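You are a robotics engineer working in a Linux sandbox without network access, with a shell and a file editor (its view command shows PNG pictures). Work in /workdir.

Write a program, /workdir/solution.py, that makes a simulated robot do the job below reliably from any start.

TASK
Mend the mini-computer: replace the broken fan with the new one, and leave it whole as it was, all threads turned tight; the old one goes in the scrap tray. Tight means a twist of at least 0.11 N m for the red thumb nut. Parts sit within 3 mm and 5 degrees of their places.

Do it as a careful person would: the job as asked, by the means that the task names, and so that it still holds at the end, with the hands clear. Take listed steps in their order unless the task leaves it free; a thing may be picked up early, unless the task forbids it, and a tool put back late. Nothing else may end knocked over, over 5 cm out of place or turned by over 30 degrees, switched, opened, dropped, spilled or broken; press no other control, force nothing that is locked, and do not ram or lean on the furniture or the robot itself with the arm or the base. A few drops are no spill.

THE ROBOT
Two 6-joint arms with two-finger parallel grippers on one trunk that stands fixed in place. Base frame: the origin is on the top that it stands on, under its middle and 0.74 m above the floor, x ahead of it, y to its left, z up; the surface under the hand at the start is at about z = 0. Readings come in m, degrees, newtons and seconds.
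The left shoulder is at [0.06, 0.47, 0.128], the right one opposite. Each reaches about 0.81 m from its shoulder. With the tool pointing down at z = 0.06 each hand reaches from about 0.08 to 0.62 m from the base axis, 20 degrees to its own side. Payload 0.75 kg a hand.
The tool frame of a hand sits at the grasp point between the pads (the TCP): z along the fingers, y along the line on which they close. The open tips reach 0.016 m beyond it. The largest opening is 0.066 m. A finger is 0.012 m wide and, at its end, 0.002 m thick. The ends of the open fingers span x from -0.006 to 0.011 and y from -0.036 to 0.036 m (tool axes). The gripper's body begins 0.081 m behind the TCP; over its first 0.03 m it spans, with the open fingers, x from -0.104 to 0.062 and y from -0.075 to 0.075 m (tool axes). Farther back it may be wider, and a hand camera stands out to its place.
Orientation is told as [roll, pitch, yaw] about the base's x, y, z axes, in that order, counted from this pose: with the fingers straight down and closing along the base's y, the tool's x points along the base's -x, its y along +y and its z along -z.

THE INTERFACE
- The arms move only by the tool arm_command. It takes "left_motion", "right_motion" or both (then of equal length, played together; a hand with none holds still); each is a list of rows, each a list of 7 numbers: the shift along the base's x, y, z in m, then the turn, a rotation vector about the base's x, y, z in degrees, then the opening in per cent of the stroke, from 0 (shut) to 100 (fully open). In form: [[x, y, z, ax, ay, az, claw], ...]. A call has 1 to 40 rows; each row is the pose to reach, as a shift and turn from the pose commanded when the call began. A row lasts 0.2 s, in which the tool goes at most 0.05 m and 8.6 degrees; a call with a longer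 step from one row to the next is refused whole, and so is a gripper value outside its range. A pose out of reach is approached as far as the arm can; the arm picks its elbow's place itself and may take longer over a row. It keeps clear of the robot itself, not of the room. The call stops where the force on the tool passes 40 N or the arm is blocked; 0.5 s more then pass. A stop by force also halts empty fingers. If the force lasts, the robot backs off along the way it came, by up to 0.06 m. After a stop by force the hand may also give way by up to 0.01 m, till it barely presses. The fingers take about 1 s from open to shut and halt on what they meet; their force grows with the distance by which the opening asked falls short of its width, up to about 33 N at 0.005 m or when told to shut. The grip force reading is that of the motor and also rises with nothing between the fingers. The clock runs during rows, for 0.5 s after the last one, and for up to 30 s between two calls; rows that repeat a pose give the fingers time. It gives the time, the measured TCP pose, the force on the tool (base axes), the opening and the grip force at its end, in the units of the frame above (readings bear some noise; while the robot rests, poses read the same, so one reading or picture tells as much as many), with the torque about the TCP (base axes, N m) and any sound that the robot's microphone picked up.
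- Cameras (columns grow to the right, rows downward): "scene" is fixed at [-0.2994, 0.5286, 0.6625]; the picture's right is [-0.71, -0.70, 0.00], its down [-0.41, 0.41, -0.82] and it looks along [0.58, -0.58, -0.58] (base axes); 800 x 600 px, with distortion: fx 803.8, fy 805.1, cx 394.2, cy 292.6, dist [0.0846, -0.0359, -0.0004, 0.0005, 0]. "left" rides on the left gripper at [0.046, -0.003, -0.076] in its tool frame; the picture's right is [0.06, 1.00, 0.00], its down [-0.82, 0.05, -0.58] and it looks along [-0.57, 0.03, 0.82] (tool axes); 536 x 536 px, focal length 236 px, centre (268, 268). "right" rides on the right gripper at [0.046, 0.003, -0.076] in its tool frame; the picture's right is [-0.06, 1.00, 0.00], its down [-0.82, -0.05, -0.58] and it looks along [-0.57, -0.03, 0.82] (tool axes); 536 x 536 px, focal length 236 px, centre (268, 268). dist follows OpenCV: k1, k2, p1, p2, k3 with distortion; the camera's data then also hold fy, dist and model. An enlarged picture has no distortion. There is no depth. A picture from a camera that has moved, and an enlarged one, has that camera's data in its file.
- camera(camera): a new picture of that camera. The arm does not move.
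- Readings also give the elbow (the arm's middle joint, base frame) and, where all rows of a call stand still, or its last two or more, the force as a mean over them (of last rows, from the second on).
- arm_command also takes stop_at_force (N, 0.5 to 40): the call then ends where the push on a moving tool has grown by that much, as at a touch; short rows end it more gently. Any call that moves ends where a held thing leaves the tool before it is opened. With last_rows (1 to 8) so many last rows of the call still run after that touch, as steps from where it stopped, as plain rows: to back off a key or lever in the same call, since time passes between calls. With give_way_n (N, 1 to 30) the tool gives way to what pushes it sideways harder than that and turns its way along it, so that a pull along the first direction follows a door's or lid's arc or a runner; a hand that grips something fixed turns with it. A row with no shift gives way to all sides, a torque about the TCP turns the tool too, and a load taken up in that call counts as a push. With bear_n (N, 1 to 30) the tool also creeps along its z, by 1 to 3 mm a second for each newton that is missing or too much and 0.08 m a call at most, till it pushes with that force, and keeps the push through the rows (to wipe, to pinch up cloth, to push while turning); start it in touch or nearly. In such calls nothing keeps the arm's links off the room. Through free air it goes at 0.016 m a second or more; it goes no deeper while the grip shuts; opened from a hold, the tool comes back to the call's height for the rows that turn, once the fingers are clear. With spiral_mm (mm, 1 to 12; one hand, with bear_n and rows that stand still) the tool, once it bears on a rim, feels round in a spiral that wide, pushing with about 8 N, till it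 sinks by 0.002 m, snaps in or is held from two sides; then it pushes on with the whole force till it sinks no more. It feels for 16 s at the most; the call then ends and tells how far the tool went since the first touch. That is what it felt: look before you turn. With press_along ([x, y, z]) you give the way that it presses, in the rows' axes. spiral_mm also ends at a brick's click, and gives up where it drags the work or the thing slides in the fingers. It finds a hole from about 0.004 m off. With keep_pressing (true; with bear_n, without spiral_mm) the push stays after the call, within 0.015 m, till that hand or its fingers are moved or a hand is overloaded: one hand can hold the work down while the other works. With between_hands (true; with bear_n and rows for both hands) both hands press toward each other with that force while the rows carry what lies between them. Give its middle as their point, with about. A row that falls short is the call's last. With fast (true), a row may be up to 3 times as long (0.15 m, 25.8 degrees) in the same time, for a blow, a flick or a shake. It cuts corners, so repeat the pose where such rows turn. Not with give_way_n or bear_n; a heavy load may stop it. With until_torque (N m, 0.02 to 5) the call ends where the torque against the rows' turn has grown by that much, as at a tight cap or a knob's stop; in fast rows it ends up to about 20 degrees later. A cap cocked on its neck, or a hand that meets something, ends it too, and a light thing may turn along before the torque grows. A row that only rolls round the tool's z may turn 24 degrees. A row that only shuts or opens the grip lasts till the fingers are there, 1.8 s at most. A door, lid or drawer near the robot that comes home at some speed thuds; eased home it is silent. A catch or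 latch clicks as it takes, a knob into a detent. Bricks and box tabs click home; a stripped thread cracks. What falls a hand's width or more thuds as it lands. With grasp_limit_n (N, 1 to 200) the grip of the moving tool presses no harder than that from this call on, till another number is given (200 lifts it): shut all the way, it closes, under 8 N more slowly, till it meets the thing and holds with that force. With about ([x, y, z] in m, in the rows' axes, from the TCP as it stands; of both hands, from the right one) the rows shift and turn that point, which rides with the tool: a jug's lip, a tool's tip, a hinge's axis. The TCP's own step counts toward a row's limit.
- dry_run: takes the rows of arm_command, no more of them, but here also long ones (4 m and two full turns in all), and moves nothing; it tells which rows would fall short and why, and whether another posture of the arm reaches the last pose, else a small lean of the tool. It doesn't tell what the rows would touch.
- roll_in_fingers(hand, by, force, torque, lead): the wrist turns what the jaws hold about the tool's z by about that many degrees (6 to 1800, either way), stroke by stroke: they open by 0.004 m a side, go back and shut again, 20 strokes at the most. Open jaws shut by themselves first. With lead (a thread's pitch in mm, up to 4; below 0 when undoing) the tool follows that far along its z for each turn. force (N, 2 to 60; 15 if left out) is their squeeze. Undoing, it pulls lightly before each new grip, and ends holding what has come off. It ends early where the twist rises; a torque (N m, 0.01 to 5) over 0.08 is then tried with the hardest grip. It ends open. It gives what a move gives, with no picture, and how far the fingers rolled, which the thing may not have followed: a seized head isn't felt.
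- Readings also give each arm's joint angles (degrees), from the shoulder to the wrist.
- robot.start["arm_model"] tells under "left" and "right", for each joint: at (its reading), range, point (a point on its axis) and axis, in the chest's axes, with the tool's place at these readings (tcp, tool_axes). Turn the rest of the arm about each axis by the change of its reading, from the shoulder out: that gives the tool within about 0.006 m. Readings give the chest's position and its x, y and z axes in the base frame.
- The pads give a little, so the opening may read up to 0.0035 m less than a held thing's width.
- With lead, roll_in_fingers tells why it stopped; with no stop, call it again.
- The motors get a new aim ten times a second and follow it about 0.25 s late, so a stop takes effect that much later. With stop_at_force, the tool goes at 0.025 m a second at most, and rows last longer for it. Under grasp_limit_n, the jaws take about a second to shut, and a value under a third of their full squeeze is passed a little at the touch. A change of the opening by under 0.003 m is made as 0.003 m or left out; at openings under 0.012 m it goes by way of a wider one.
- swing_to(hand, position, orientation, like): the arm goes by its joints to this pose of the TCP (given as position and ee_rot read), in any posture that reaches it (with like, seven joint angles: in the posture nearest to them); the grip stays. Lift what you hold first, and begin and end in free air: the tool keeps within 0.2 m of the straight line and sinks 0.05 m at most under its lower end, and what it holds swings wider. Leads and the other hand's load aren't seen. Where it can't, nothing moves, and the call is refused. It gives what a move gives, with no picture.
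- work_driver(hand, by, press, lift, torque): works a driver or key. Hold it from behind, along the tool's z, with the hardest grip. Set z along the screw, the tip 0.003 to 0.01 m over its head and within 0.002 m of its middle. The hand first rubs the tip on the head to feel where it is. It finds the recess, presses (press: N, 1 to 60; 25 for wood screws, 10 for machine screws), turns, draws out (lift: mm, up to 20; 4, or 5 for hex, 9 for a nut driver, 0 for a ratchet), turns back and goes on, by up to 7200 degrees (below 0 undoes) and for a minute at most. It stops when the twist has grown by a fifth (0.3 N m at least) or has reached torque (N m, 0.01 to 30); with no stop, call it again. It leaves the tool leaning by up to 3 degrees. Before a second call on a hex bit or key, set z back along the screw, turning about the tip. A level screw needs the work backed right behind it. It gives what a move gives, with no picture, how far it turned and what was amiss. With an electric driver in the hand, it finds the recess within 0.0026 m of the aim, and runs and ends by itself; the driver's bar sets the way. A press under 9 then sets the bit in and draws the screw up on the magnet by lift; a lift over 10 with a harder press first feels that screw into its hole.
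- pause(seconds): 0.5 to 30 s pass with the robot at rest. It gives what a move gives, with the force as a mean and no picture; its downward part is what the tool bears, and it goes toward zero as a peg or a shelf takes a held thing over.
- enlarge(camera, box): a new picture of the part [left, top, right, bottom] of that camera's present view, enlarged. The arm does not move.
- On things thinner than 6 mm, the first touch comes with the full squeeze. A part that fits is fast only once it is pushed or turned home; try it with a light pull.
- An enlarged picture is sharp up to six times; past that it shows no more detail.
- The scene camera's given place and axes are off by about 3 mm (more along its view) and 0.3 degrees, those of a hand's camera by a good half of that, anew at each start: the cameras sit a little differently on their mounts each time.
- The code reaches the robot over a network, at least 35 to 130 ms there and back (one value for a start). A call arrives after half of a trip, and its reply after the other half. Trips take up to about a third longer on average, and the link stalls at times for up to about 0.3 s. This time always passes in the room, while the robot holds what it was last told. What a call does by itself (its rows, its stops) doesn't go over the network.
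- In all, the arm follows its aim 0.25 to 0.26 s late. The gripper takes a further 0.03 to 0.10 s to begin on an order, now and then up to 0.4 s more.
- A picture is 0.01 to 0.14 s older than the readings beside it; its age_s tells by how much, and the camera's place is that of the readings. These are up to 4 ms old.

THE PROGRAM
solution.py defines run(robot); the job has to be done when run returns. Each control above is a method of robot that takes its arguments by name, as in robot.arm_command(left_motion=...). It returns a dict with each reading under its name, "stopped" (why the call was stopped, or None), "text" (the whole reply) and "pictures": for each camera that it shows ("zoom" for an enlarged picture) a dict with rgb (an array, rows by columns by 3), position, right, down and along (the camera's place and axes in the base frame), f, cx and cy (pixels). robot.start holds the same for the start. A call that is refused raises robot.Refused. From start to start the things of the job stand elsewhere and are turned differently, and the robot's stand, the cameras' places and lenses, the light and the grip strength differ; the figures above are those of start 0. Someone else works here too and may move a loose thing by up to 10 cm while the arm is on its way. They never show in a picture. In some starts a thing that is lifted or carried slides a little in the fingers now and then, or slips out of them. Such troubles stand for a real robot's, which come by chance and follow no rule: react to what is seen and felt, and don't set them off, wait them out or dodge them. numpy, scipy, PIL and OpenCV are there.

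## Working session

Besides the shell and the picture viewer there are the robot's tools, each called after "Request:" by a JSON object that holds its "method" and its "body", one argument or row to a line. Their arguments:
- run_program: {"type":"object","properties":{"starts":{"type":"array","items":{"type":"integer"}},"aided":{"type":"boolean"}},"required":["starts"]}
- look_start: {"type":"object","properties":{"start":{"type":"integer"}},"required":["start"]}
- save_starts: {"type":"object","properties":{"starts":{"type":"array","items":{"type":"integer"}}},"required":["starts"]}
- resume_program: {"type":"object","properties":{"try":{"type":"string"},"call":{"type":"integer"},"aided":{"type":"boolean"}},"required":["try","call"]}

Start 0 reads:
time_s: 0.0
left_position: [0.2942, 0.1965, 0.2905]
left_ee_rot: [0.6, 0.5, -0.1]
left_ft_force: [0.2, -0.2, -1.0]
left_torque: [-0.02, -0.02, 0.0]
left_grip_width: 0.066
left_finger_force: 0.0
left_joint angles: [49.4, 2.0, 0.0, 75.6, 0.0, 103.2, 49.2]
left_elbow: [0.1051, 0.417, 0.426]
right_position: [0.3429, -0.0829, 0.2428]
right_ee_rot: [-0.7, 0.6, 0.4]
right_ft_force: [0.3, -0.5, 0.1]
right_torque: [0.03, -0.01, 0.01]
right_grip_width: 0.066
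right_finger_force: 0.1
right_joint angles: [53.8, 27.8, 0.0, 47.4, 0.1, 105.8, 53.4]
right_elbow: [0.1741, -0.3149, 0.3662]
chest position: [-0.0001, 0.0001, 0.128]
chest axes: [[1.0, 0.0, 0.0], [0.0, 1.0, 0.0], [0.0, 0.0, 1.0]]
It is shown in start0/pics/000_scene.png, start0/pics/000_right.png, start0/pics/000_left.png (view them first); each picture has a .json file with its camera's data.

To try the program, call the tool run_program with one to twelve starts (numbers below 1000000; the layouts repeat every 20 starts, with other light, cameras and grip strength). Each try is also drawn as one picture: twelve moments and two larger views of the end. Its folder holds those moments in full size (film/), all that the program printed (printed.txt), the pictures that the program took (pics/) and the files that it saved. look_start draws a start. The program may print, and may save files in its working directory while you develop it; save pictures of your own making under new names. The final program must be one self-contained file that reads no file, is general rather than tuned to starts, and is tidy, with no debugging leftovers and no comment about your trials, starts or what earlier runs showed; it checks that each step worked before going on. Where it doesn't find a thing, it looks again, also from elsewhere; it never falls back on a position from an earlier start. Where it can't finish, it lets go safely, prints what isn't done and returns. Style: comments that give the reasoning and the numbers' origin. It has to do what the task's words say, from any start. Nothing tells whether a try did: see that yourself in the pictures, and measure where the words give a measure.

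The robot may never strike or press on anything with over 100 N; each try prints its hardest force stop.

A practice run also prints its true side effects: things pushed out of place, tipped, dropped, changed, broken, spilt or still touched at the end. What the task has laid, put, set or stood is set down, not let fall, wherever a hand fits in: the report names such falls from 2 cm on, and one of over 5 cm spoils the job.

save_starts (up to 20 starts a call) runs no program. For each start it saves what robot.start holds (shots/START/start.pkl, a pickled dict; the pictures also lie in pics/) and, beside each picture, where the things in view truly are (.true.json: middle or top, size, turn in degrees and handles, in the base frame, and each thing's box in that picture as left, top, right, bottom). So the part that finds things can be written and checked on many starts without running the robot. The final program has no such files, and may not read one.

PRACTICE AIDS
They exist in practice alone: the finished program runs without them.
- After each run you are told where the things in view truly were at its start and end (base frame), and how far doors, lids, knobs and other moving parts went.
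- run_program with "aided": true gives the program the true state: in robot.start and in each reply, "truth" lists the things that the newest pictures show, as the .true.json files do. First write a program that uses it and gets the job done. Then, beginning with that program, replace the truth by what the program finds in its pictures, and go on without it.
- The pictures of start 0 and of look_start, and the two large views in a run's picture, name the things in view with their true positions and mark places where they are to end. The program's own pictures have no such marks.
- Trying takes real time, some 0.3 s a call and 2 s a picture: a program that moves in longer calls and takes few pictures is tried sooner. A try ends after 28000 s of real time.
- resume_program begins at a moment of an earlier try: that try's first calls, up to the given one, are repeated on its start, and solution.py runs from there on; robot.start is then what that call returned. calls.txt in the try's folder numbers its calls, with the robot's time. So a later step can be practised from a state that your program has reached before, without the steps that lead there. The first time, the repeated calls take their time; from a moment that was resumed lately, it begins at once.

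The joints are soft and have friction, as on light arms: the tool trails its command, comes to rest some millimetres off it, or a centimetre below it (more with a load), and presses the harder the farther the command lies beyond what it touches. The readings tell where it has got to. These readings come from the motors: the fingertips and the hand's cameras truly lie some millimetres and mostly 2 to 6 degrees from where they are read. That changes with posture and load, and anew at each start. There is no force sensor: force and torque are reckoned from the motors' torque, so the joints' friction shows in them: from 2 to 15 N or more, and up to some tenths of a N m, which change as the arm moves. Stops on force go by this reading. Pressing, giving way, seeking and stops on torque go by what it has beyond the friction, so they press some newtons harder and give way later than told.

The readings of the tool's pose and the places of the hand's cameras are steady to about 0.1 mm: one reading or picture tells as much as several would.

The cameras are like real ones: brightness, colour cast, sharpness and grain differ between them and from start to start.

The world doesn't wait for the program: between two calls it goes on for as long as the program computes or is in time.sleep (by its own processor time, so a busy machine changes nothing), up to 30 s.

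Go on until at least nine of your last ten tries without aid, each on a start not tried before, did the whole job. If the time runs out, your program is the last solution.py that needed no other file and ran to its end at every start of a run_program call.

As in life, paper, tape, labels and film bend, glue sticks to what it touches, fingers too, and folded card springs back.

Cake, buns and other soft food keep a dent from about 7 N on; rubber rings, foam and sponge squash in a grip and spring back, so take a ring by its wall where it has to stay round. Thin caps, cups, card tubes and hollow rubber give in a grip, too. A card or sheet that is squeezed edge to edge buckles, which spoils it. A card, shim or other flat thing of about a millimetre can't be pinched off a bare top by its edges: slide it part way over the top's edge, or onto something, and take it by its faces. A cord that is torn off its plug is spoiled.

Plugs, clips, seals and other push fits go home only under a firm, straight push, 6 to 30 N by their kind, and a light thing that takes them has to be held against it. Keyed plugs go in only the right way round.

```bash
cd /workdir; ls -laR . | head -50; cat start0/pics/*.json; nproc; python3 -c "import cv2, scipy, numpy; print(cv2.__version__, scipy.__version__, numpy.__version__)"; pip list 2>/dev/null
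```

```text
.:
total 16
drwxr-xr-x  4 agent agent 4096 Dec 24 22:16 .
drwxr-xr-x 22 root  root  4096 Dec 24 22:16 ..
drwxr-xr-x  2 agent agent 4096 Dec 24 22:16 pics
drwxr-xr-x  3 agent agent 4096 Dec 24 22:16 start0

./pics:
total 8
drwxr-xr-x 2 agent agent 4096 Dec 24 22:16 .
drwxr-xr-x 4 agent agent 4096 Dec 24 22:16 ..

./start0:
total 12
drwxr-xr-x 3 agent agent 4096 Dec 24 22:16 .
drwxr-xr-x 4 agent agent 4096 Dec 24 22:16 ..
drwxr-xr-x 2 agent agent 4096 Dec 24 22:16 pics

./start0/pics:
total 1352
drwxr-xr-x 2 agent agent   4096 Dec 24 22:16 .
drwxr-xr-x 3 agent agent   4096 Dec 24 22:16 ..
-rw-r--r-- 1 agent agent    198 Jan  1  1970 000_left.json
-rw-r--r-- 1 agent agent 331971 Jan  1  1970 000_left.png
-rw-r--r-- 1 agent agent    200 Jan  1  1970 000_right.json
-rw-r--r-- 1 agent agent 425867 Jan  1  1970 000_right.png
-rw-r--r-- 1 agent agent    278 Jan  1  1970 000_scene.json
-rw-r--r-- 1 agent agent 600407 Jan  1  1970 000_scene.png
{"position": [0.2477, 0.1932, 0.3663], "right": [-0.0571, 0.9983, 0.0121], "down": [0.8218, 0.0401, 0.5683], "along": [0.5669, 0.0423, -0.8227], "f": 236.1, "cx": 268.0, "cy": 268.0, "age_s": 0.045}{"position": [0.2975, -0.0785, 0.3188], "right": [0.052, 0.9986, -0.0121], "down": [0.8229, -0.0359, 0.5671], "along": [0.5658, -0.0394, -0.8236], "f": 236.1, "cx": 268.0, "cy": 268.0, "age_s": 0.022}{"position": [-0.2994, 0.5286, 0.6625], "right": [-0.7098, -0.7044, 0.0], "down": [-0.4059, 0.409, -0.8173], "along": [0.5757, -0.5801, -0.5763], "f": 803.8, "cx": 394.2, "cy": 292.6, "fy": 805.1, "dist": [0.0846, -0.0359, -0.0004, 0.0005, 0], "model": "radial", "age_s": 0.096}2
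4.12.0 1.16.1 2.3.5
```

View /workdir/start0/pics/000_scene.png

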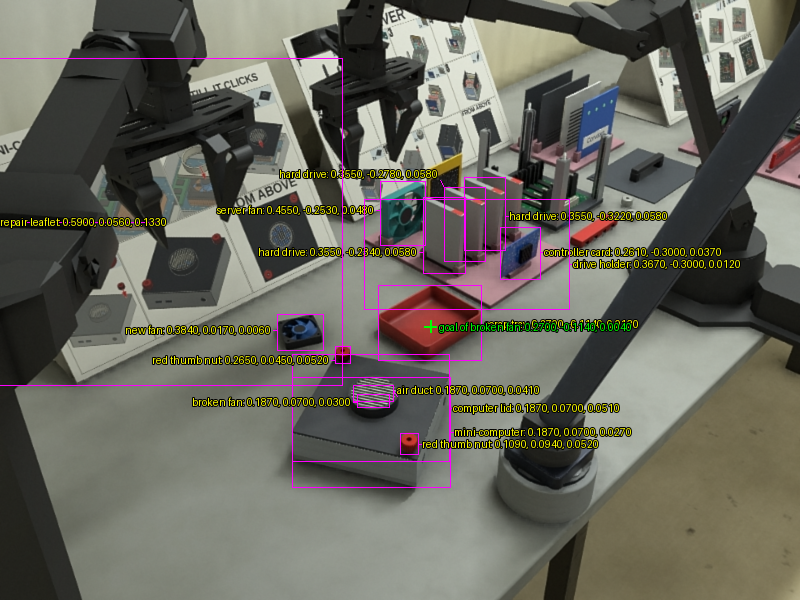

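View /workdir/start0/pics/000_right.png

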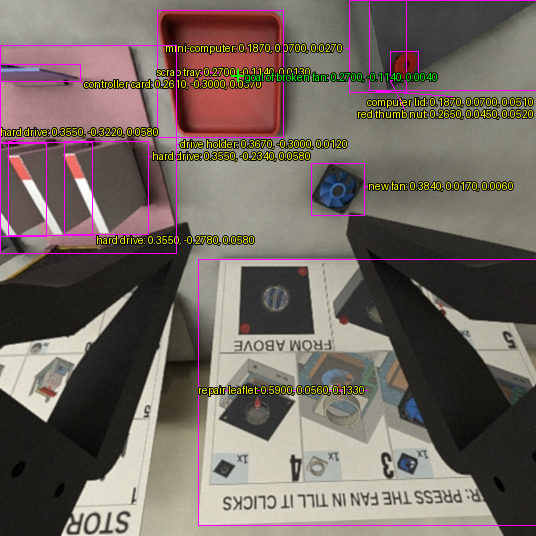

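View /workdir/start0/pics/000_left.png

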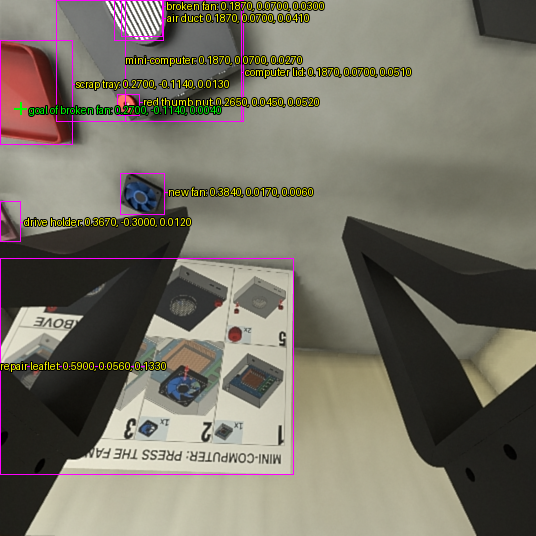

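Request:
{"method": "save_starts", "body": {
  "starts": [0,1,2,3,4,5,6,7,8,9,10,11,12,13,14,15,16,17,18,19]
}}

```text
shots/0: start.pkl, pics/000_scene.true.json, pics/000_right.true.json, pics/000_left.true.json
shots/1: start.pkl, pics/000_scene.true.json, pics/000_right.true.json, pics/000_left.true.json
shots/2: start.pkl, pics/000_scene.true.json, pics/000_right.true.json, pics/000_left.true.json
shots/3: start.pkl, pics/000_scene.true.json, pics/000_right.true.json, pics/000_left.true.json
shots/4: start.pkl, pics/000_scene.true.json, pics/000_right.true.json, pics/000_left.true.json
shots/5: start.pkl, pics/000_scene.true.json, pics/000_right.true.json, pics/000_left.true.json
shots/6: start.pkl, pics/000_scene.true.json, pics/000_right.true.json, pics/000_left.true.json
shots/7: start.pkl, pics/000_scene.true.json, pics/000_right.true.json, pics/000_left.true.json
shots/8: start.pkl, pics/000_scene.true.json, pics/000_right.true.json, pics/000_left.true.json
shots/9: start.pkl, pics/000_scene.true.json, pics/000_right.true.json, pics/000_left.true.json
shots/10: start.pkl, pics/000_scene.true.json, pics/000_right.true.json, pics/000_left.true.json
shots/11: start.pkl, pics/000_scene.true.json, pics/000_right.true.json, pics/000_left.true.json
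shots/12: start.pkl, pics/000_scene.true.json, pics/000_right.true.json, pics/000_left.true.json
shots/13: start.pkl, pics/000_scene.true.json, pics/000_right.true.json, pics/000_left.true.json
shots/14: start.pkl, pics/000_scene.true.json, pics/000_right.true.json, pics/000_left.true.json
shots/15: start.pkl, pics/000_scene.true.json, pics/000_right.true.json, pics/000_left.true.json
shots/16: start.pkl, pics/000_scene.true.json, pics/000_right.true.json, pics/000_left.true.json
shots/17: start.pkl, pics/000_scene.true.json, pics/000_right.true.json, pics/000_left.true.json
shots/18: start.pkl, pics/000_scene.true.json, pics/000_right.true.json, pics/000_left.true.json
shots/19: start.pkl, pics/000_scene.true.json, pics/000_right.true.json, pics/000_left.true.json
```

```bash
cd /workdir; ls shots/0 shots/0/pics; python3 -c "
import json,pickle
for c in ['scene','right','left']:
    print(c)
    d=json.load(open(f'shots/0/pics/000_{c}.true.json'))
    for t in (d if isinstance(d,list) else d.items()): print(t)
s=pickle.load(open('shots/0/start.pkl','rb'))
for k,v in s.items():
    if k!='pictures': print(k,repr(v))
for k,v in s['pictures'].items(): print(k,{a:b for a,b in v.items() if a!='rgb'})
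"
```

```text
shots/0:
pics
start.pkl

shots/0/pics:
000_left.json
000_left.png
000_left.true.json
000_right.json
000_right.png
000_right.true.json
000_scene.json
000_scene.png
000_scene.true.json
scene
('time_s', 0.0)
('things', [{'name': 'mini-computer', 'centre': [0.187, 0.07, 0.027], 'size': [0.14, 0.14, 0.053], 'yaw': -62.0, 'tilt': 0, 'foot_top_z': [0.0, 0.053], 'box': [292, 377, 450, 487]}, {'name': 'air duct', 'centre': [0.187, 0.07, 0.041], 'size': [0.055, 0.055, 0.017], 'yaw': -62.0, 'tilt': 0, 'foot_top_z': [0.032, 0.049], 'box': [353, 385, 393, 401]}, {'name': 'computer lid', 'centre': [0.187, 0.07, 0.051], 'size': [0.14, 0.14, 0.017], 'yaw': -62.0, 'tilt': 0, 'foot_top_z': [0.042, 0.059], 'box': [292, 354, 449, 461]}, {'name': 'new fan', 'centre': [0.384, 0.017, 0.006], 'size': [0.05, 0.05, 0.012], 'yaw': 65.0, 'tilt': 0, 'foot_top_z': [0.0, 0.012], 'box': [277, 314, 323, 350]}, {'name': 'red thumb nut', 'centre': [0.109, 0.094, 0.052], 'size': [0.018, 0.018, 0.014], 'yaw': -62.0, 'tilt': 0, 'foot_top_z': [0.045, 0.059], 'box': [400, 433, 418, 454]}, {'name': 'red thumb nut', 'centre': [0.265, 0.045, 0.052], 'size': [0.018, 0.018, 0.014], 'yaw': -62.0, 'tilt': 0, 'foot_top_z': [0.045, 0.059], 'box': [335, 346, 350, 363]}, {'name': 'broken fan', 'centre': [0.187, 0.07, 0.03], 'size': [0.05, 0.05, 0.012], 'yaw': -62.0, 'tilt': 0, 'foot_top_z': [0.024, 0.036], 'box': [357, 394, 389, 407]}, {'name': 'scrap tray', 'top': [0.27, -0.114, 0.004], 'size': [0.104, 0.089], 'yaw': 88.0}, {'name': 'hard drive', 'centre': [0.355, -0.234, 0.058], 'size': [0.009, 0.07, 0.1], 'yaw': -90.0, 'tilt': 0, 'foot_top_z': [0.008, 0.108], 'box': [423, 197, 465, 273]}, {'name': 'scrap tray', 'centre': [0.27, -0.114, 0.013], 'size': [0.11, 0.095, 0.026], 'yaw': 88.0, 'tilt': 0, 'foot_top_z':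 [0.0, 0.026], 'box': [378, 285, 481, 360]}, {'name': 'hard drive', 'centre': [0.355, -0.278, 0.058], 'size': [0.009, 0.07, 0.1], 'yaw': -90.0, 'tilt': 0, 'foot_top_z': [0.008, 0.108], 'box': [444, 187, 485, 261]}, {'name': 'server fan', 'centre': [0.455, -0.253, 0.048], 'size': [0.08, 0.015, 0.08], 'yaw': -90.0, 'tilt': 0, 'foot_top_z': [0.008, 0.088], 'box': [380, 181, 425, 245]}, {'name': 'hard drive', 'centre': [0.355, -0.322, 0.058], 'size': [0.009, 0.07, 0.1], 'yaw': -90.0, 'tilt': 0, 'foot_top_z': [0.008, 0.108], 'box': [464, 177, 505, 250]}, {'name': 'controller card', 'centre': [0.261, -0.3, 0.037], 'size': [0.084, 0.008, 0.058], 'yaw': -90.0, 'tilt': 2, 'foot_top_z': [0.008, 0.066], 'box': [500, 227, 540, 279]}, {'name': 'repair leaflet', 'centre': [0.59, 0.056, 0.133], 'size': [0.42, 0.193, 0.265], 'yaw': -92.0, 'tilt': 0, 'foot_top_z': [0.0, 0.265], 'box': [-20, 58, 342, 385]}, {'name': 'drive holder', 'centre': [0.367, -0.3, 0.012], 'size': [0.19, 0.255, 0.024], 'yaw': -90.0, 'tilt': 0, 'foot_top_z': [0.0, 0.024], 'box': [364, 199, 569, 309]}])
right
('time_s', 0.0)
('things', [{'name': 'mini-computer', 'centre': [0.187, 0.07, 0.027], 'size': [0.14, 0.14, 0.053], 'yaw': -62.0, 'tilt': 0, 'foot_top_z': [0.0, 0.053], 'box': [349, 0, 406, 92]}, {'name': 'air duct', 'centre': [0.187, 0.07, 0.041], 'size': [0.055, 0.055, 0.017], 'yaw': -62.0, 'tilt': 0, 'foot_top_z': [0.032, 0.049]}, {'name': 'computer lid', 'centre': [0.187, 0.07, 0.051], 'size': [0.14, 0.14, 0.017], 'yaw': -62.0, 'tilt': 0, 'foot_top_z': [0.042, 0.059], 'box': [369, 0, 536, 90]}, {'name': 'new fan', 'centre': [0.384, 0.017, 0.006], 'size': [0.05, 0.05, 0.012], 'yaw': 65.0, 'tilt': 0, 'foot_top_z': [0.0, 0.012], 'box': [311, 163, 364, 215]}, {'name': 'red thumb nut', 'centre': [0.109, 0.094, 0.052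], 'size': [0.018, 0.018, 0.014], 'yaw': -62.0, 'tilt': 0, 'foot_top_z': [0.045, 0.059]}, {'name': 'red thumb nut', 'centre': [0.265, 0.045, 0.052], 'size': [0.018, 0.018, 0.014], 'yaw': -62.0, 'tilt': 0, 'foot_top_z': [0.045, 0.059], 'box': [390, 51, 418, 80]}, {'name': 'broken fan', 'centre': [0.187, 0.07, 0.03], 'size': [0.05, 0.05, 0.012], 'yaw': -62.0, 'tilt': 0, 'foot_top_z': [0.024, 0.036]}, {'name': 'scrap tray', 'top': [0.27, -0.114, 0.004], 'size': [0.104, 0.089], 'yaw': 88.0}, {'name': 'hard drive', 'centre': [0.355, -0.234, 0.058], 'size': [0.009, 0.07, 0.1], 'yaw': -90.0, 'tilt': 0, 'foot_top_z': [0.008, 0.108], 'box': [64, 141, 148, 234]}, {'name': 'scrap tray', 'centre': [0.27, -0.114, 0.013], 'size': [0.11, 0.095, 0.026], 'yaw': 88.0, 'tilt': 0, 'foot_top_z': [0.0, 0.026], 'box': [157, 10, 283, 137]}, {'name': 'hard drive', 'centre': [0.355, -0.278, 0.058], 'size': [0.009, 0.07, 0.1], 'yaw': -90.0, 'tilt': 0, 'foot_top_z': [0.008, 0.108], 'box': [8, 142, 92, 235]}, {'name': 'server fan', 'centre': [0.455, -0.253, 0.048], 'size': [0.08, 0.015, 0.08], 'yaw': -90.0, 'tilt': 0, 'foot_top_z': [0.008, 0.088]}, {'name': 'hard drive', 'centre': [0.355, -0.322, 0.058], 'size': [0.009, 0.07, 0.1], 'yaw': -90.0, 'tilt': 0, 'foot_top_z': [0.008, 0.108], 'box': [0, 143, 46, 236]}, {'name': 'controller card', 'centre': [0.261, -0.3, 0.037], 'size': [0.084, 0.008, 0.058], 'yaw': -90.0, 'tilt': 2, 'foot_top_z': [0.008, 0.066], 'box': [0, 64, 80, 81]}, {'name': 'repair leaflet', 'centre': [0.59, 0.056, 0.133], 'size': [0.42, 0.193, 0.265], 'yaw': -92.0, 'tilt': 0, 'foot_top_z': [0.0, 0.265], 'box': [198, 259, 536, 525]}, {'name': 'drive holder', 'centre': [0.367, -0.3, 0.012], 'size': [0.19, 0.255, 0.024], 'yaw': -90.0, 'tilt': 0, 'foot_top_z': [0.0, 0.024], 'box': [0, 45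, 176, 253]}])
left
('time_s', 0.0)
('things', [{'name': 'mini-computer', 'centre': [0.187, 0.07, 0.027], 'size': [0.14, 0.14, 0.053], 'yaw': -62.0, 'tilt': 0, 'foot_top_z': [0.0, 0.053], 'box': [125, 0, 243, 121]}, {'name': 'air duct', 'centre': [0.187, 0.07, 0.041], 'size': [0.055, 0.055, 0.017], 'yaw': -62.0, 'tilt': 0, 'foot_top_z': [0.032, 0.049], 'box': [114, 0, 163, 40]}, {'name': 'computer lid', 'centre': [0.187, 0.07, 0.051], 'size': [0.14, 0.14, 0.017], 'yaw': -62.0, 'tilt': 0, 'foot_top_z': [0.042, 0.059], 'box': [56, 0, 241, 121]}, {'name': 'new fan', 'centre': [0.384, 0.017, 0.006], 'size': [0.05, 0.05, 0.012], 'yaw': 65.0, 'tilt': 0, 'foot_top_z': [0.0, 0.012], 'box': [120, 173, 164, 214]}, {'name': 'red thumb nut', 'centre': [0.109, 0.094, 0.052], 'size': [0.018, 0.018, 0.014], 'yaw': -62.0, 'tilt': 0, 'foot_top_z': [0.045, 0.059]}, {'name': 'red thumb nut', 'centre': [0.265, 0.045, 0.052], 'size': [0.018, 0.018, 0.014], 'yaw': -62.0, 'tilt': 0, 'foot_top_z': [0.045, 0.059], 'box': [117, 94, 139, 115]}, {'name': 'broken fan', 'centre': [0.187, 0.07, 0.03], 'size': [0.05, 0.05, 0.012], 'yaw': -62.0, 'tilt': 0, 'foot_top_z': [0.024, 0.036], 'box': [121, 0, 162, 36]}, {'name': 'scrap tray', 'top': [0.27, -0.114, 0.004], 'size': [0.104, 0.089], 'yaw': 88.0}, {'name': 'hard drive', 'centre': [0.355, -0.234, 0.058], 'size': [0.009, 0.07, 0.1], 'yaw': -90.0, 'tilt': 0, 'foot_top_z': [0.008, 0.108]}, {'name': 'scrap tray', 'centre': [0.27, -0.114, 0.013], 'size': [0.11, 0.095, 0.026], 'yaw': 88.0, 'tilt': 0, 'foot_top_z': [0.0, 0.026], 'box': [0, 40, 72, 144]}, {'name': 'hard drive', 'centre': [0.355, -0.278, 0.058], 'size': [0.009, 0.07, 0.1], 'yaw': -90.0, 'tilt': 0, 'foot_top_z': [0.008, 0.108]}, {'name': 'server fan', 'centre': [0.455, -0.253, 0.048], 'size':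 [0.08, 0.015, 0.08], 'yaw': -90.0, 'tilt': 0, 'foot_top_z': [0.008, 0.088]}, {'name': 'hard drive', 'centre': [0.355, -0.322, 0.058], 'size': [0.009, 0.07, 0.1], 'yaw': -90.0, 'tilt': 0, 'foot_top_z': [0.008, 0.108]}, {'name': 'controller card', 'centre': [0.261, -0.3, 0.037], 'size': [0.084, 0.008, 0.058], 'yaw': -90.0, 'tilt': 2, 'foot_top_z': [0.008, 0.066]}, {'name': 'repair leaflet', 'centre': [0.59, 0.056, 0.133], 'size': [0.42, 0.193, 0.265], 'yaw': -92.0, 'tilt': 0, 'foot_top_z': [0.0, 0.265], 'box': [0, 258, 293, 474]}, {'name': 'drive holder', 'centre': [0.367, -0.3, 0.012], 'size': [0.19, 0.255, 0.024], 'yaw': -90.0, 'tilt': 0, 'foot_top_z': [0.0, 0.024], 'box': [0, 201, 20, 241]}])
stopped None
text 'time_s: 0.0\nleft_position: [0.2942, 0.1965, 0.2905]\nleft_ee_rot: [0.6, 0.5, -0.1]\nleft_ft_force: [0.2, -0.2, -1.0]\nleft_torque: [-0.02, -0.02, 0.0]\nleft_grip_width: 0.066\nleft_finger_force: 0.0\nleft_joint angles: [49.4, 2.0, 0.0, 75.6, 0.0, 103.2, 49.2]\nleft_elbow: [0.1051, 0.417, 0.426]\nright_position: [0.3429, -0.0829, 0.2428]\nright_ee_rot: [-0.7, 0.6, 0.4]\nright_ft_force: [0.3, -0.5, 0.1]\nright_torque: [0.03, -0.01, 0.01]\nright_grip_width: 0.066\nright_finger_force: 0.1\nright_joint angles: [53.8, 27.8, 0.0, 47.4, 0.1, 105.8, 53.4]\nright_elbow: [0.1741, -0.3149, 0.3662]\nchest position: [-0.0001, 0.0001, 0.128]\nchest axes: [[1.0, 0.0, 0.0], [0.0, 1.0, 0.0], [0.0, 0.0, 1.0]]'
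time_s 0.0
left_position [0.2942, 0.1965, 0.2905]
left_ee_rot [0.6, 0.5, -0.1]
left_ft_force [0.2, -0.2, -1.0]
left_torque [-0.02, -0.02, 0.0]
left_grip_width 0.066
left_finger_force 0.0
left_joint angles [49.4, 2.0, 0.0, 75.6, 0.0, 103.2, 49.2]
left_elbow [0.1051, 0.417, 0.426]
right_position [0.3429, -0.0829, 0.2428]
right_ee_rot [-0.7, 0.6, 0.4]
right_ft_force [0.3, -0.5, 0.1]
right_torque [0.03, -0.01, 0.01]
right_grip_width 0.066
right_finger_force 0.1
right_joint angles [53.8, 27.8, 0.0, 47.4, 0.1, 105.8, 53.4]
right_elbow [0.1741, -0.3149, 0.3662]
chest position [-0.0001, 0.0001, 0.128]
chest axes [[1.0, 0.0, 0.0], [0.0, 1.0, 0.0], [0.0, 0.0, 1.0]]
arm_model {'left': {'at': [49.44, 1.96, 0.0, 75.65, 0.01, 103.21, 49.25], 'range': [[-175.0, 175.0], [-104.0, 70.0], [0.0, 0.0], [2.0, 178.0], [-175.0, 175.0], [-105.0, 126.0], [-175.0, 175.0]], 'point': [[0.06, 0.47, -0.048], [0.06, 0.47, 0.0], [0.06, 0.47, 0.0], [0.1054, 0.417, 0.2978], [0.2324, 0.2686, 0.3408], [0.2959, 0.1944, 0.3622], [0.2949, 0.1955, 0.2575]], 'axis': [[0.0, 0.0, -1.0], [0.7597, 0.6502, 0.0], [0.0, 0.0, 0.0], [0.7597, 0.6502, 0.0], [-0.6351, 0.742, -0.2147], [0.7597, 0.6502, -0.0002], [0.0093, -0.0106, 0.9999]], 'slides': [False, False, False, False, False, False, False], 'tcp': [0.2941, 0.1965, 0.1625], 'tool_axes': [[-1.0, 0.0026, 0.0085], [0.0026, 0.9999, 0.0106], [-0.0085, 0.0106, -0.9999]]}, 'right': {'at': [53.82, 27.8, 0.0, 47.35, 0.09, 105.78, 53.37], 'range': [[-175.0, 175.0], [-104.0, 70.0], [0.0, 0.0], [2.0, 178.0], [-175.0, 175.0], [-105.0, 126.0], [-175.0, 175.0]], 'point': [[0.06, -0.47, -0.048], [0.06, -0.47, 0.0], [0.06, -0.47, 0.0], [0.1737, -0.3146, 0.2376], [0.2878, -0.1585, 0.2889], [0.3449, -0.0805, 0.3145], [0.3438, -0.0818, 0.2098]], 'axis': [[0.0, 0.0, 1.0], [-0.8071, 0.5904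, 0.0], [0.0, 0.0, 0.0], [-0.8071, 0.5904, 0.0], [0.5706, 0.7802, 0.2562], [-0.8074, 0.59, 0.0015], [-0.0109, -0.0122, -0.9999]], 'slides': [False, False, False, False, False, False, False], 'tcp': [0.3428, -0.0829, 0.1148], 'tool_axes': [[-0.9999, -0.0074, 0.0102], [-0.0075, 0.9999, -0.0122], [-0.0101, -0.0122, -0.9999]]}}
scene {'position': array([-0.2994,  0.5286,  0.6625]), 'right': array([-0.7098, -0.7044,  0.    ]), 'down': array([-0.4059,  0.409 , -0.8173]), 'along': array([ 0.5757, -0.5801, -0.5763]), 'f': 803.8, 'cx': 394.2, 'cy': 292.6, 'fy': 805.1, 'dist': array([ 0.0846, -0.0359, -0.0004,  0.0005,  0.    ]), 'model': 'radial', 'age_s': 0.096}
right {'position': array([ 0.2975, -0.0785,  0.3188]), 'right': array([ 0.052 ,  0.9986, -0.0121]), 'down': array([ 0.8229, -0.0359,  0.5671]), 'along': array([ 0.5658, -0.0394, -0.8236]), 'f': 236.1, 'cx': 268.0, 'cy': 268.0, 'age_s': 0.022}
left {'position': array([0.2477, 0.1932, 0.3663]), 'right': array([-0.0571,  0.9983,  0.0121]), 'down': array([0.8218, 0.0401, 0.5683]), 'along': array([ 0.5669,  0.0423, -0.8227]), 'f': 236.1, 'cx': 268.0, 'cy': 268.0, 'age_s': 0.045}
```

```bash
cd /workdir; mkdir -p w; python3 -c "
import json,pickle,cv2,numpy as np
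ims=[]
for s in range(20):
    d=json.load(open(f'shots/{s}/pics/000_scene.true.json'))
    st=pickle.load(open(f'shots/{s}/start.pkl','rb'))
    print(s, st['left_position'],st['right_position'],st['pictures']['scene']['position'], st['arm_model']['left']['point'][1],st['arm_model']['right']['point'][1])
    for t in d['things']:
        if 'centre' in t and t['name'] in ('mini-computer','new fan','red thumb nut','broken fan','scrap tray','repair leaflet','air duct','computer lid'): print('   ',t['name'],t['centre'],t['size'],t['yaw'])
    print('    others', set(t['name'] for t in d['things'])-set(('mini-computer','new fan','red thumb nut','broken fan','scrap tray','repair leaflet','air duct','computer lid')))
    im=st['pictures']['scene']['rgb'][:,:,::-1].copy(); cv2.putText(im,str(s),(10,50),0,1.5,(0,255,255),3)
    ims.append(cv2.resize(im,(533,400),interpolation=cv2.INTER_AREA))
for k in range(2):
    a=ims[k*12:k*12+12]
    while len(a)<12: a.append(a[0]*0)
    cv2.imwrite(f'w/m{k}.png',np.vstack([np.hstack(a[i*3:i*3+3]) for i in range(4)]))
"
```

```text
0 [0.2942, 0.1965, 0.2905] [0.3429, -0.0829, 0.2428] [-0.2994  0.5286  0.6625] [0.06, 0.47, 0.0] [0.06, -0.47, 0.0]
    mini-computer [0.187, 0.07, 0.027] [0.14, 0.14, 0.053] -62.0
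    air duct [0.187, 0.07, 0.041] [0.055, 0.055, 0.017] -62.0
    computer lid [0.187, 0.07, 0.051] [0.14, 0.14, 0.017] -62.0
    new fan [0.384, 0.017, 0.006] [0.05, 0.05, 0.012] 65.0
    red thumb nut [0.109, 0.094, 0.052] [0.018, 0.018, 0.014] -62.0
    red thumb nut [0.265, 0.045, 0.052] [0.018, 0.018, 0.014] -62.0
    broken fan [0.187, 0.07, 0.03] [0.05, 0.05, 0.012] -62.0
    scrap tray [0.27, -0.114, 0.013] [0.11, 0.095, 0.026] 88.0
    repair leaflet [0.59, 0.056, 0.133] [0.42, 0.193, 0.265] -92.0
    others {'drive holder', 'hard drive', 'controller card', 'server fan'}
1 [0.3126, 0.486, 0.2406] [0.289, 0.0051, 0.2158] [ 0.0159 -0.2063  0.8493] [0.06, 0.47, 0.0] [0.06, -0.47, 0.0]
    mini-computer [0.319, 0.28, 0.027] [0.14, 0.14, 0.053] -56.0
    air duct [0.319, 0.28, 0.041] [0.055, 0.055, 0.017] -56.0
    computer lid [0.319, 0.28, 0.051] [0.14, 0.14, 0.017] -56.0
    new fan [0.293, 0.008, 0.006] [0.05, 0.05, 0.012] -80.0
    red thumb nut [0.238, 0.296, 0.052] [0.018, 0.018, 0.014] -56.0
    red thumb nut [0.399, 0.265, 0.052] [0.018, 0.018, 0.014] -56.0
    broken fan [0.319, 0.28, 0.03] [0.05, 0.05, 0.012] -56.0
    scrap tray [0.413, 0.046, 0.013] [0.11, 0.095, 0.026] -47.0
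    others {'drive holder', 'hard drive', 'controller card', 'server fan'}
2 [0.3357, 0.1068, 0.2164] [0.3248, -0.1373, 0.2373] [ 0.0548 -0.1202  0.9668] [0.06, 0.47, 0.0] [0.06, -0.47, 0.0]
    mini-computer [0.345, 0.019, 0.027] [0.14, 0.14, 0.053] -68.0
    air duct [0.345, 0.019, 0.041] [0.055, 0.055, 0.017] -68.0
    computer lid [0.345, 0.019, 0.051] [0.14, 0.14, 0.017] -68.0
    new fan [0.312, -0.158, 0.006] [0.05, 0.05, 0.012] -97.0
    red thumb nut [0.27, 0.05, 0.052] [0.018, 0.018, 0.014] -68.0
    red thumb nut [0.421, -0.013, 0.052] [0.018, 0.018, 0.014] -68.0
    broken fan [0.345, 0.019, 0.03] [0.05, 0.05, 0.012] -68.0
    scrap tray [0.156, -0.14, 0.013] [0.11, 0.095, 0.026] 60.0
    repair leaflet [0.568, -0.062, 0.133] [0.42, 0.193, 0.265] -94.0
    others {'drive holder', 'hard drive', 'controller card', 'server fan'}
3 [0.3475, 0.3093, 0.2493] [0.3472, -0.0607, 0.2153] [0.1217 0.001  0.9317] [0.06, 0.47, 0.0] [0.06, -0.47, 0.0]
    mini-computer [0.41, 0.174, 0.027] [0.14, 0.14, 0.053] -42.0
    air duct [0.41, 0.174, 0.041] [0.055, 0.055, 0.017] -42.0
    computer lid [0.41, 0.174, 0.051] [0.14, 0.14, 0.017] -42.0
    new fan [0.249, 0.113, 0.006] [0.05, 0.05, 0.012] 17.0
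    red thumb nut [0.328, 0.169, 0.052] [0.018, 0.018, 0.014] -42.0
    red thumb nut [0.492, 0.179, 0.052] [0.018, 0.018, 0.014] -42.0
    broken fan [0.41, 0.174, 0.03] [0.05, 0.05, 0.012] -42.0
    scrap tray [0.339, -0.113, 0.013] [0.11, 0.095, 0.026] 31.0
    repair leaflet [0.633, 0.028, 0.133] [0.42, 0.193, 0.265] -90.0
    others {'drive holder', 'hard drive', 'controller card', 'server fan'}
4 [0.3336, 0.1135, 0.2166] [0.3515, -0.2247, 0.2173] [-0.3101  0.4387  1.0916] [0.06, 0.47, 0.0] [0.06, -0.47, 0.0]
    mini-computer [0.191, -0.054, 0.027] [0.14, 0.14, 0.053] -111.0
    air duct [0.191, -0.054, 0.041] [0.055, 0.055, 0.017] -111.0
    computer lid [0.191, -0.054, 0.051] [0.14, 0.14, 0.017] -111.0
    new fan [0.296, -0.205, 0.006] [0.05, 0.05, 0.012] 66.0
    red thumb nut [0.158, 0.021, 0.052] [0.018, 0.018, 0.014] -111.0
    red thumb nut [0.225, -0.129, 0.052] [0.018, 0.018, 0.014] -111.0
    broken fan [0.191, -0.054, 0.03] [0.05, 0.05, 0.012] -111.0
    scrap tray [0.38, -0.023, 0.013] [0.11, 0.095, 0.026] -35.0
    others {'drive holder', 'hard drive', 'controller card', 'server fan'}
5 [0.2505, 0.3848, 0.3139] [0.3955, -0.4705, 0.2031] [-0.22   -0.6603  0.7897] [0.06, 0.47, 0.0] [0.06, -0.47, 0.0]
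    mini-computer [0.245, 0.173, 0.027] [0.14, 0.14, 0.053] -89.0
    air duct [0.245, 0.173, 0.041] [0.055, 0.055, 0.017] -89.0
    computer lid [0.245, 0.173, 0.051] [0.14, 0.14, 0.017] -89.0
    new fan [0.38, 0.227, 0.006] [0.05, 0.05, 0.012] -65.0
    red thumb nut [0.186, 0.23, 0.052] [0.018, 0.018, 0.014] -89.0
    red thumb nut [0.304, 0.116, 0.052] [0.018, 0.018, 0.014] -89.0
    broken fan [0.245, 0.173, 0.03] [0.05, 0.05, 0.012] -89.0
    others {'vented panel', 'panel holder', 'hard drive', 'server frame', 'server leaflet', 'dust screen', 'front panel'}
6 [0.2975, 0.191, 0.2763] [0.3409, -0.0906, 0.2155] [-0.0642 -0.3932  0.7685] [0.06, 0.47, 0.0] [0.06, -0.47, 0.0]
    mini-computer [0.33, 0.088, 0.027] [0.14, 0.14, 0.053] -100.0
    air duct [0.33, 0.088, 0.041] [0.055, 0.055, 0.017] -100.0
    computer lid [0.33, 0.088, 0.051] [0.14, 0.14, 0.017] -100.0
    new fan [0.222, -0.069, 0.006] [0.05, 0.05, 0.012] 21.0
    red thumb nut [0.283, 0.156, 0.052] [0.018, 0.018, 0.014] -100.0
    red thumb nut [0.376, 0.021, 0.052] [0.018, 0.018, 0.014] -100.0
    broken fan [0.33, 0.088, 0.03] [0.05, 0.05, 0.012] -100.0
    scrap tray [0.377, -0.108, 0.013] [0.11, 0.095, 0.026] -98.0
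    others {'hard drive', 'drive holder', 'controller card', 'server fan', 'dust screen'}
7 [0.2969, 0.2944, 0.2994] [0.3471, -0.0642, 0.2157] [-0.0117  0.0942  0.9202] [0.06, 0.47, 0.0] [0.06, -0.47, 0.0]
    mini-computer [0.392, 0.151, 0.027] [0.14, 0.14, 0.053] -82.0
    air duct [0.392, 0.151, 0.041] [0.055, 0.055, 0.017] -82.0
    computer lid [0.392, 0.151, 0.051] [0.14, 0.14, 0.017] -82.0
    new fan [0.22, 0.07, 0.006] [0.05, 0.05, 0.012] -144.0
    red thumb nut [0.327, 0.2, 0.052] [0.018, 0.018, 0.014] -82.0
    red thumb nut [0.458, 0.102, 0.052] [0.018, 0.018, 0.014] -82.0
    broken fan [0.392, 0.151, 0.03] [0.05, 0.05, 0.012] -82.0
    scrap tray [0.286, -0.106, 0.013] [0.11, 0.095, 0.026] 31.0
    repair leaflet [0.65, 0.019, 0.133] [0.42, 0.193, 0.265] -90.0
    others {'drive holder', 'hard drive', 'controller card', 'server fan'}
8 [0.3049, 0.2863, 0.3067] [0.351, -0.0418, 0.2157] [-0.1903  0.4486  0.811 ] [0.06, 0.47, 0.0] [0.06, -0.47, 0.0]
    mini-computer [0.206, 0.099, 0.027] [0.14, 0.14, 0.053] -94.0
    air duct [0.206, 0.099, 0.041] [0.055, 0.055, 0.017] -94.0
    computer lid [0.206, 0.099, 0.051] [0.14, 0.14, 0.017] -94.0
    new fan [0.167, -0.115, 0.006] [0.05, 0.05, 0.012] 160.0
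    red thumb nut [0.152, 0.16, 0.052] [0.018, 0.018, 0.014] -94.0
    red thumb nut [0.26, 0.037, 0.052] [0.018, 0.018, 0.014] -94.0
    broken fan [0.206, 0.099, 0.03] [0.05, 0.05, 0.012] -94.0
    repair leaflet [0.568, -0.074, 0.133] [0.42, 0.193, 0.265] -83.0
    scrap tray [0.29, -0.205, 0.013] [0.11, 0.095, 0.026] -23.0
    others {'drive holder', 'hard drive', 'server fan'}
9 [0.4015, 0.336, 0.2174] [0.3523, -0.0304, 0.2153] [-0.0159  0.5175  0.8306] [0.06, 0.47, 0.0] [0.06, -0.47, 0.0]
    mini-computer [0.304, 0.112, 0.027] [0.14, 0.14, 0.053] -128.0
    air duct [0.304, 0.112, 0.041] [0.055, 0.055, 0.017] -128.0
    computer lid [0.304, 0.112, 0.051] [0.14, 0.14, 0.017] -128.0
    new fan [0.423, -0.15, 0.006] [0.05, 0.05, 0.012] -113.0
    red thumb nut [0.294, 0.194, 0.052] [0.018, 0.018, 0.014] -128.0
    red thumb nut [0.314, 0.031, 0.052] [0.018, 0.018, 0.014] -128.0
    broken fan [0.304, 0.112, 0.03] [0.05, 0.05, 0.012] -128.0
    scrap tray [0.244, -0.204, 0.013] [0.11, 0.095, 0.026] 94.0
    repair leaflet [0.633, -0.075, 0.133] [0.42, 0.193, 0.265] -89.0
    others {'drive holder', 'hard drive', 'controller card', 'server fan'}
10 [0.3439, 0.2364, 0.2405] [0.3444, -0.0747, 0.216] [-0.132  -0.34    0.7839] [0.06, 0.47, 0.0] [0.06, -0.47, 0.0]
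    mini-computer [0.264, 0.093, 0.027] [0.14, 0.14, 0.053] -174.0
    air duct [0.264, 0.093, 0.041] [0.055, 0.055, 0.017] -174.0
    computer lid [0.264, 0.093, 0.051] [0.14, 0.14, 0.017] -174.0
    new fan [0.17, -0.137, 0.006] [0.05, 0.05, 0.012] -142.0
    red thumb nut [0.316, 0.156, 0.052] [0.018, 0.018, 0.014] -174.0
    red thumb nut [0.212, 0.029, 0.052] [0.018, 0.018, 0.014] -174.0
    broken fan [0.264, 0.093, 0.03] [0.05, 0.05, 0.012] -174.0
    scrap tray [0.363, -0.058, 0.013] [0.11, 0.095, 0.026] -84.0
    repair leaflet [0.613, 0.164, 0.133] [0.42, 0.193, 0.265] -98.0
    others {'drive holder', 'hard drive', 'controller card', 'server fan'}
11 [0.3121, 0.1647, 0.2681] [0.3372, -0.1025, 0.2159] [-0.0945  0.3023  0.7291] [0.06, 0.47, 0.0] [0.06, -0.47, 0.0]
    mini-computer [0.365, 0.049, 0.027] [0.14, 0.14, 0.053] -120.0
    air duct [0.365, 0.049, 0.041] [0.055, 0.055, 0.017] -120.0
    computer lid [0.365, 0.049, 0.051] [0.14, 0.14, 0.017] -120.0
    new fan [0.193, -0.065, 0.006] [0.05, 0.05, 0.012] 76.0
    red thumb nut [0.344, 0.128, 0.052] [0.018, 0.018, 0.014] -120.0
    red thumb nut [0.386, -0.031, 0.052] [0.018, 0.018, 0.014] -120.0
    broken fan [0.365, 0.049, 0.03] [0.05, 0.05, 0.012] -120.0
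    scrap tray [0.387, -0.151, 0.013] [0.11, 0.095, 0.026] 155.0
    repair leaflet [0.603, -0.002, 0.133] [0.42, 0.193, 0.265] -85.0
    others {'drive holder', 'hard drive', 'controller card', 'server fan'}
12 [0.3191, 0.2706, 0.3039] [0.3497, -0.0453, 0.2155] [-0.0386 -0.4173  0.7138] [0.06, 0.47, 0.0] [0.06, -0.47, 0.0]
    mini-computer [0.322, 0.097, 0.027] [0.14, 0.14, 0.053] -102.0
    air duct [0.322, 0.097, 0.041] [0.055, 0.055, 0.017] -102.0
    computer lid [0.322, 0.097, 0.051] [0.14, 0.14, 0.017] -102.0
    new fan [0.158, 0.002, 0.006] [0.05, 0.05, 0.012] 57.0
    red thumb nut [0.277, 0.166, 0.052] [0.018, 0.018, 0.014] -102.0
    red thumb nut [0.367, 0.029, 0.052] [0.018, 0.018, 0.014] -102.0
    broken fan [0.322, 0.097, 0.03] [0.05, 0.05, 0.012] -102.0
    scrap tray [0.329, -0.126, 0.013] [0.11, 0.095, 0.026] -170.0
    repair leaflet [0.569, 0.058, 0.133] [0.42, 0.193, 0.265] -82.0
    others {'drive holder', 'hard drive', 'dust screen', 'server fan'}
13 [0.2885, 0.2051, 0.3091] [0.3366, -0.1044, 0.2161] [-0.131  -0.358   0.7913] [0.06, 0.47, 0.0] [0.06, -0.47, 0.0]
    mini-computer [0.252, -0.011, 0.027] [0.14, 0.14, 0.053] -73.0
    air duct [0.252, -0.011, 0.041] [0.055, 0.055, 0.017] -73.0
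    computer lid [0.252, -0.011, 0.051] [0.14, 0.14, 0.017] -73.0
    new fan [0.315, -0.155, 0.006] [0.05, 0.05, 0.012] -10.0
    red thumb nut [0.179, 0.028, 0.052] [0.018, 0.018, 0.014] -73.0
    red thumb nut [0.324, -0.05, 0.052] [0.018, 0.018, 0.014] -73.0
    broken fan [0.252, -0.011, 0.03] [0.05, 0.05, 0.012] -73.0
    scrap tray [0.219, 0.189, 0.013] [0.11, 0.095, 0.026] 166.0
    repair leaflet [0.612, 0.053, 0.133] [0.42, 0.193, 0.265] -87.0
    others {'drive holder', 'hard drive', 'controller card', 'server fan'}
14 [0.2983, 0.189, 0.2798] [0.3368, -0.1034, 0.2161] [-0.4542 -0.7387  0.7841] [0.06, 0.47, 0.0] [0.06, -0.47, 0.0]
    mini-computer [0.25, 0.075, 0.027] [0.14, 0.14, 0.053] -23.0
    air duct [0.25, 0.075, 0.041] [0.055, 0.055, 0.017] -23.0
    computer lid [0.25, 0.075, 0.051] [0.14, 0.14, 0.017] -23.0
    new fan [0.147, -0.115, 0.006] [0.05, 0.05, 0.012] -122.0
    red thumb nut [0.174, 0.045, 0.052] [0.018, 0.018, 0.014] -23.0
    red thumb nut [0.326, 0.105, 0.052] [0.018, 0.018, 0.014] -23.0
    broken fan [0.25, 0.075, 0.03] [0.05, 0.05, 0.012] -23.0
    scrap tray [0.305, -0.115, 0.013] [0.11, 0.095, 0.026] -70.0
    others {'drive holder', 'hard drive', 'controller card', 'server fan'}
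15 [0.2935, 0.1972, 0.278] [0.3479, -0.0577, 0.2154] [ 0.1377 -0.1071  0.9332] [0.06, 0.47, 0.0] [0.06, -0.47, 0.0]
    mini-computer [0.312, 0.121, 0.027] [0.14, 0.14, 0.053] -177.0
    air duct [0.312, 0.121, 0.041] [0.055, 0.055, 0.017] -177.0
    computer lid [0.312, 0.121, 0.051] [0.14, 0.14, 0.017] -177.0
    new fan [0.287, -0.036, 0.006] [0.05, 0.05, 0.012] 123.0
    red thumb nut [0.367, 0.182, 0.052] [0.018, 0.018, 0.014] -177.0
    red thumb nut [0.258, 0.06, 0.052] [0.018, 0.018, 0.014] -177.0
    broken fan [0.312, 0.121, 0.03] [0.05, 0.05, 0.012] -177.0
    scrap tray [0.449, -0.056, 0.013] [0.11, 0.095, 0.026] -19.0
    others {'drive holder', 'hard drive', 'controller card', 'server fan'}
16 [0.3047, 0.2867, 0.3063] [0.2847, -0.0462, 0.2695] [-0.006   0.0793  0.9343] [0.06, 0.47, 0.0] [0.06, -0.47, 0.0]
    mini-computer [0.338, 0.148, 0.027] [0.14, 0.14, 0.053] -51.0
    air duct [0.338, 0.148, 0.041] [0.055, 0.055, 0.017] -51.0
    computer lid [0.338, 0.148, 0.051] [0.14, 0.14, 0.017] -51.0
    new fan [0.137, -0.166, 0.006] [0.05, 0.05, 0.012] 85.0
    red thumb nut [0.256, 0.156, 0.052] [0.018, 0.018, 0.014] -51.0
    red thumb nut [0.42, 0.14, 0.052] [0.018, 0.018, 0.014] -51.0
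    broken fan [0.338, 0.148, 0.03] [0.05, 0.05, 0.012] -51.0
    scrap tray [0.332, -0.161, 0.013] [0.11, 0.095, 0.026] 108.0
    repair leaflet [0.602, -0.039, 0.133] [0.42, 0.193, 0.265] -93.0
    others {'hard drive', 'controller card', 'server fan'}
17 [0.373, 0.1857, 0.2172] [0.3434, -0.0792, 0.2158] [-0.198   0.5291  1.1107] [0.06, 0.47, 0.0] [0.06, -0.47, 0.0]
    mini-computer [0.355, 0.061, 0.027] [0.14, 0.14, 0.053] -55.0
    air duct [0.355, 0.061, 0.041] [0.055, 0.055, 0.017] -55.0
    computer lid [0.355, 0.061, 0.051] [0.14, 0.14, 0.017] -55.0
    new fan [0.135, -0.068, 0.006] [0.05, 0.05, 0.012] -49.0
    red thumb nut [0.274, 0.075, 0.052] [0.018, 0.018, 0.014] -55.0
    red thumb nut [0.436, 0.047, 0.052] [0.018, 0.018, 0.014] -55.0
    broken fan [0.355, 0.061, 0.03] [0.05, 0.05, 0.012] -55.0
    scrap tray [0.377, -0.146, 0.013] [0.11, 0.095, 0.026] 163.0
    repair leaflet [0.575, 0.09, 0.133] [0.42, 0.193, 0.265] -93.0
    others {'drive holder', 'hard drive', 'controller card', 'server fan'}
18 [0.3383, 0.0989, 0.2163] [0.3293, -0.2566, 0.2428] [ 0.0749 -0.0634  0.9469] [0.06, 0.47, 0.0] [0.06, -0.47, 0.0]
    mini-computer [0.374, -0.028, 0.027] [0.14, 0.14, 0.053] -27.0
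    air duct [0.374, -0.028, 0.041] [0.055, 0.055, 0.017] -27.0
    computer lid [0.374, -0.028, 0.051] [0.14, 0.14, 0.017] -27.0
    new fan [0.203, -0.094, 0.006] [0.05, 0.05, 0.012] -29.0
    red thumb nut [0.296, -0.052, 0.052] [0.018, 0.018, 0.014] -27.0
    red thumb nut [0.452, -0.003, 0.052] [0.018, 0.018, 0.014] -27.0
    broken fan [0.374, -0.028, 0.03] [0.05, 0.05, 0.012] -27.0
    scrap tray [0.362, -0.229, 0.013] [0.11, 0.095, 0.026] 95.0
    others {'drive holder', 'hard drive', 'controller card', 'server fan'}
19 [0.3809, 0.4027, 0.2933] [0.3956, -0.4705, 0.2033] [0.0849 0.0646 1.0605] [0.06, 0.47, 0.0] [0.06, -0.47, 0.0]
    mini-computer [0.438, 0.241, 0.027] [0.14, 0.14, 0.053] -101.0
    air duct [0.438, 0.241, 0.041] [0.055, 0.055, 0.017] -101.0
    computer lid [0.438, 0.241, 0.051] [0.14, 0.14, 0.017] -101.0
    new fan [0.16, 0.009, 0.006] [0.05, 0.05, 0.012] -52.0
    red thumb nut [0.392, 0.309, 0.052] [0.018, 0.018, 0.014] -101.0
    red thumb nut [0.483, 0.173, 0.052] [0.018, 0.018, 0.014] -101.0
    broken fan [0.438, 0.241, 0.03] [0.05, 0.05, 0.012] -101.0
    others {'vented panel', 'hard drive', 'server frame', 'server leaflet', 'dust screen', 'front panel', 'drive comb'}
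```

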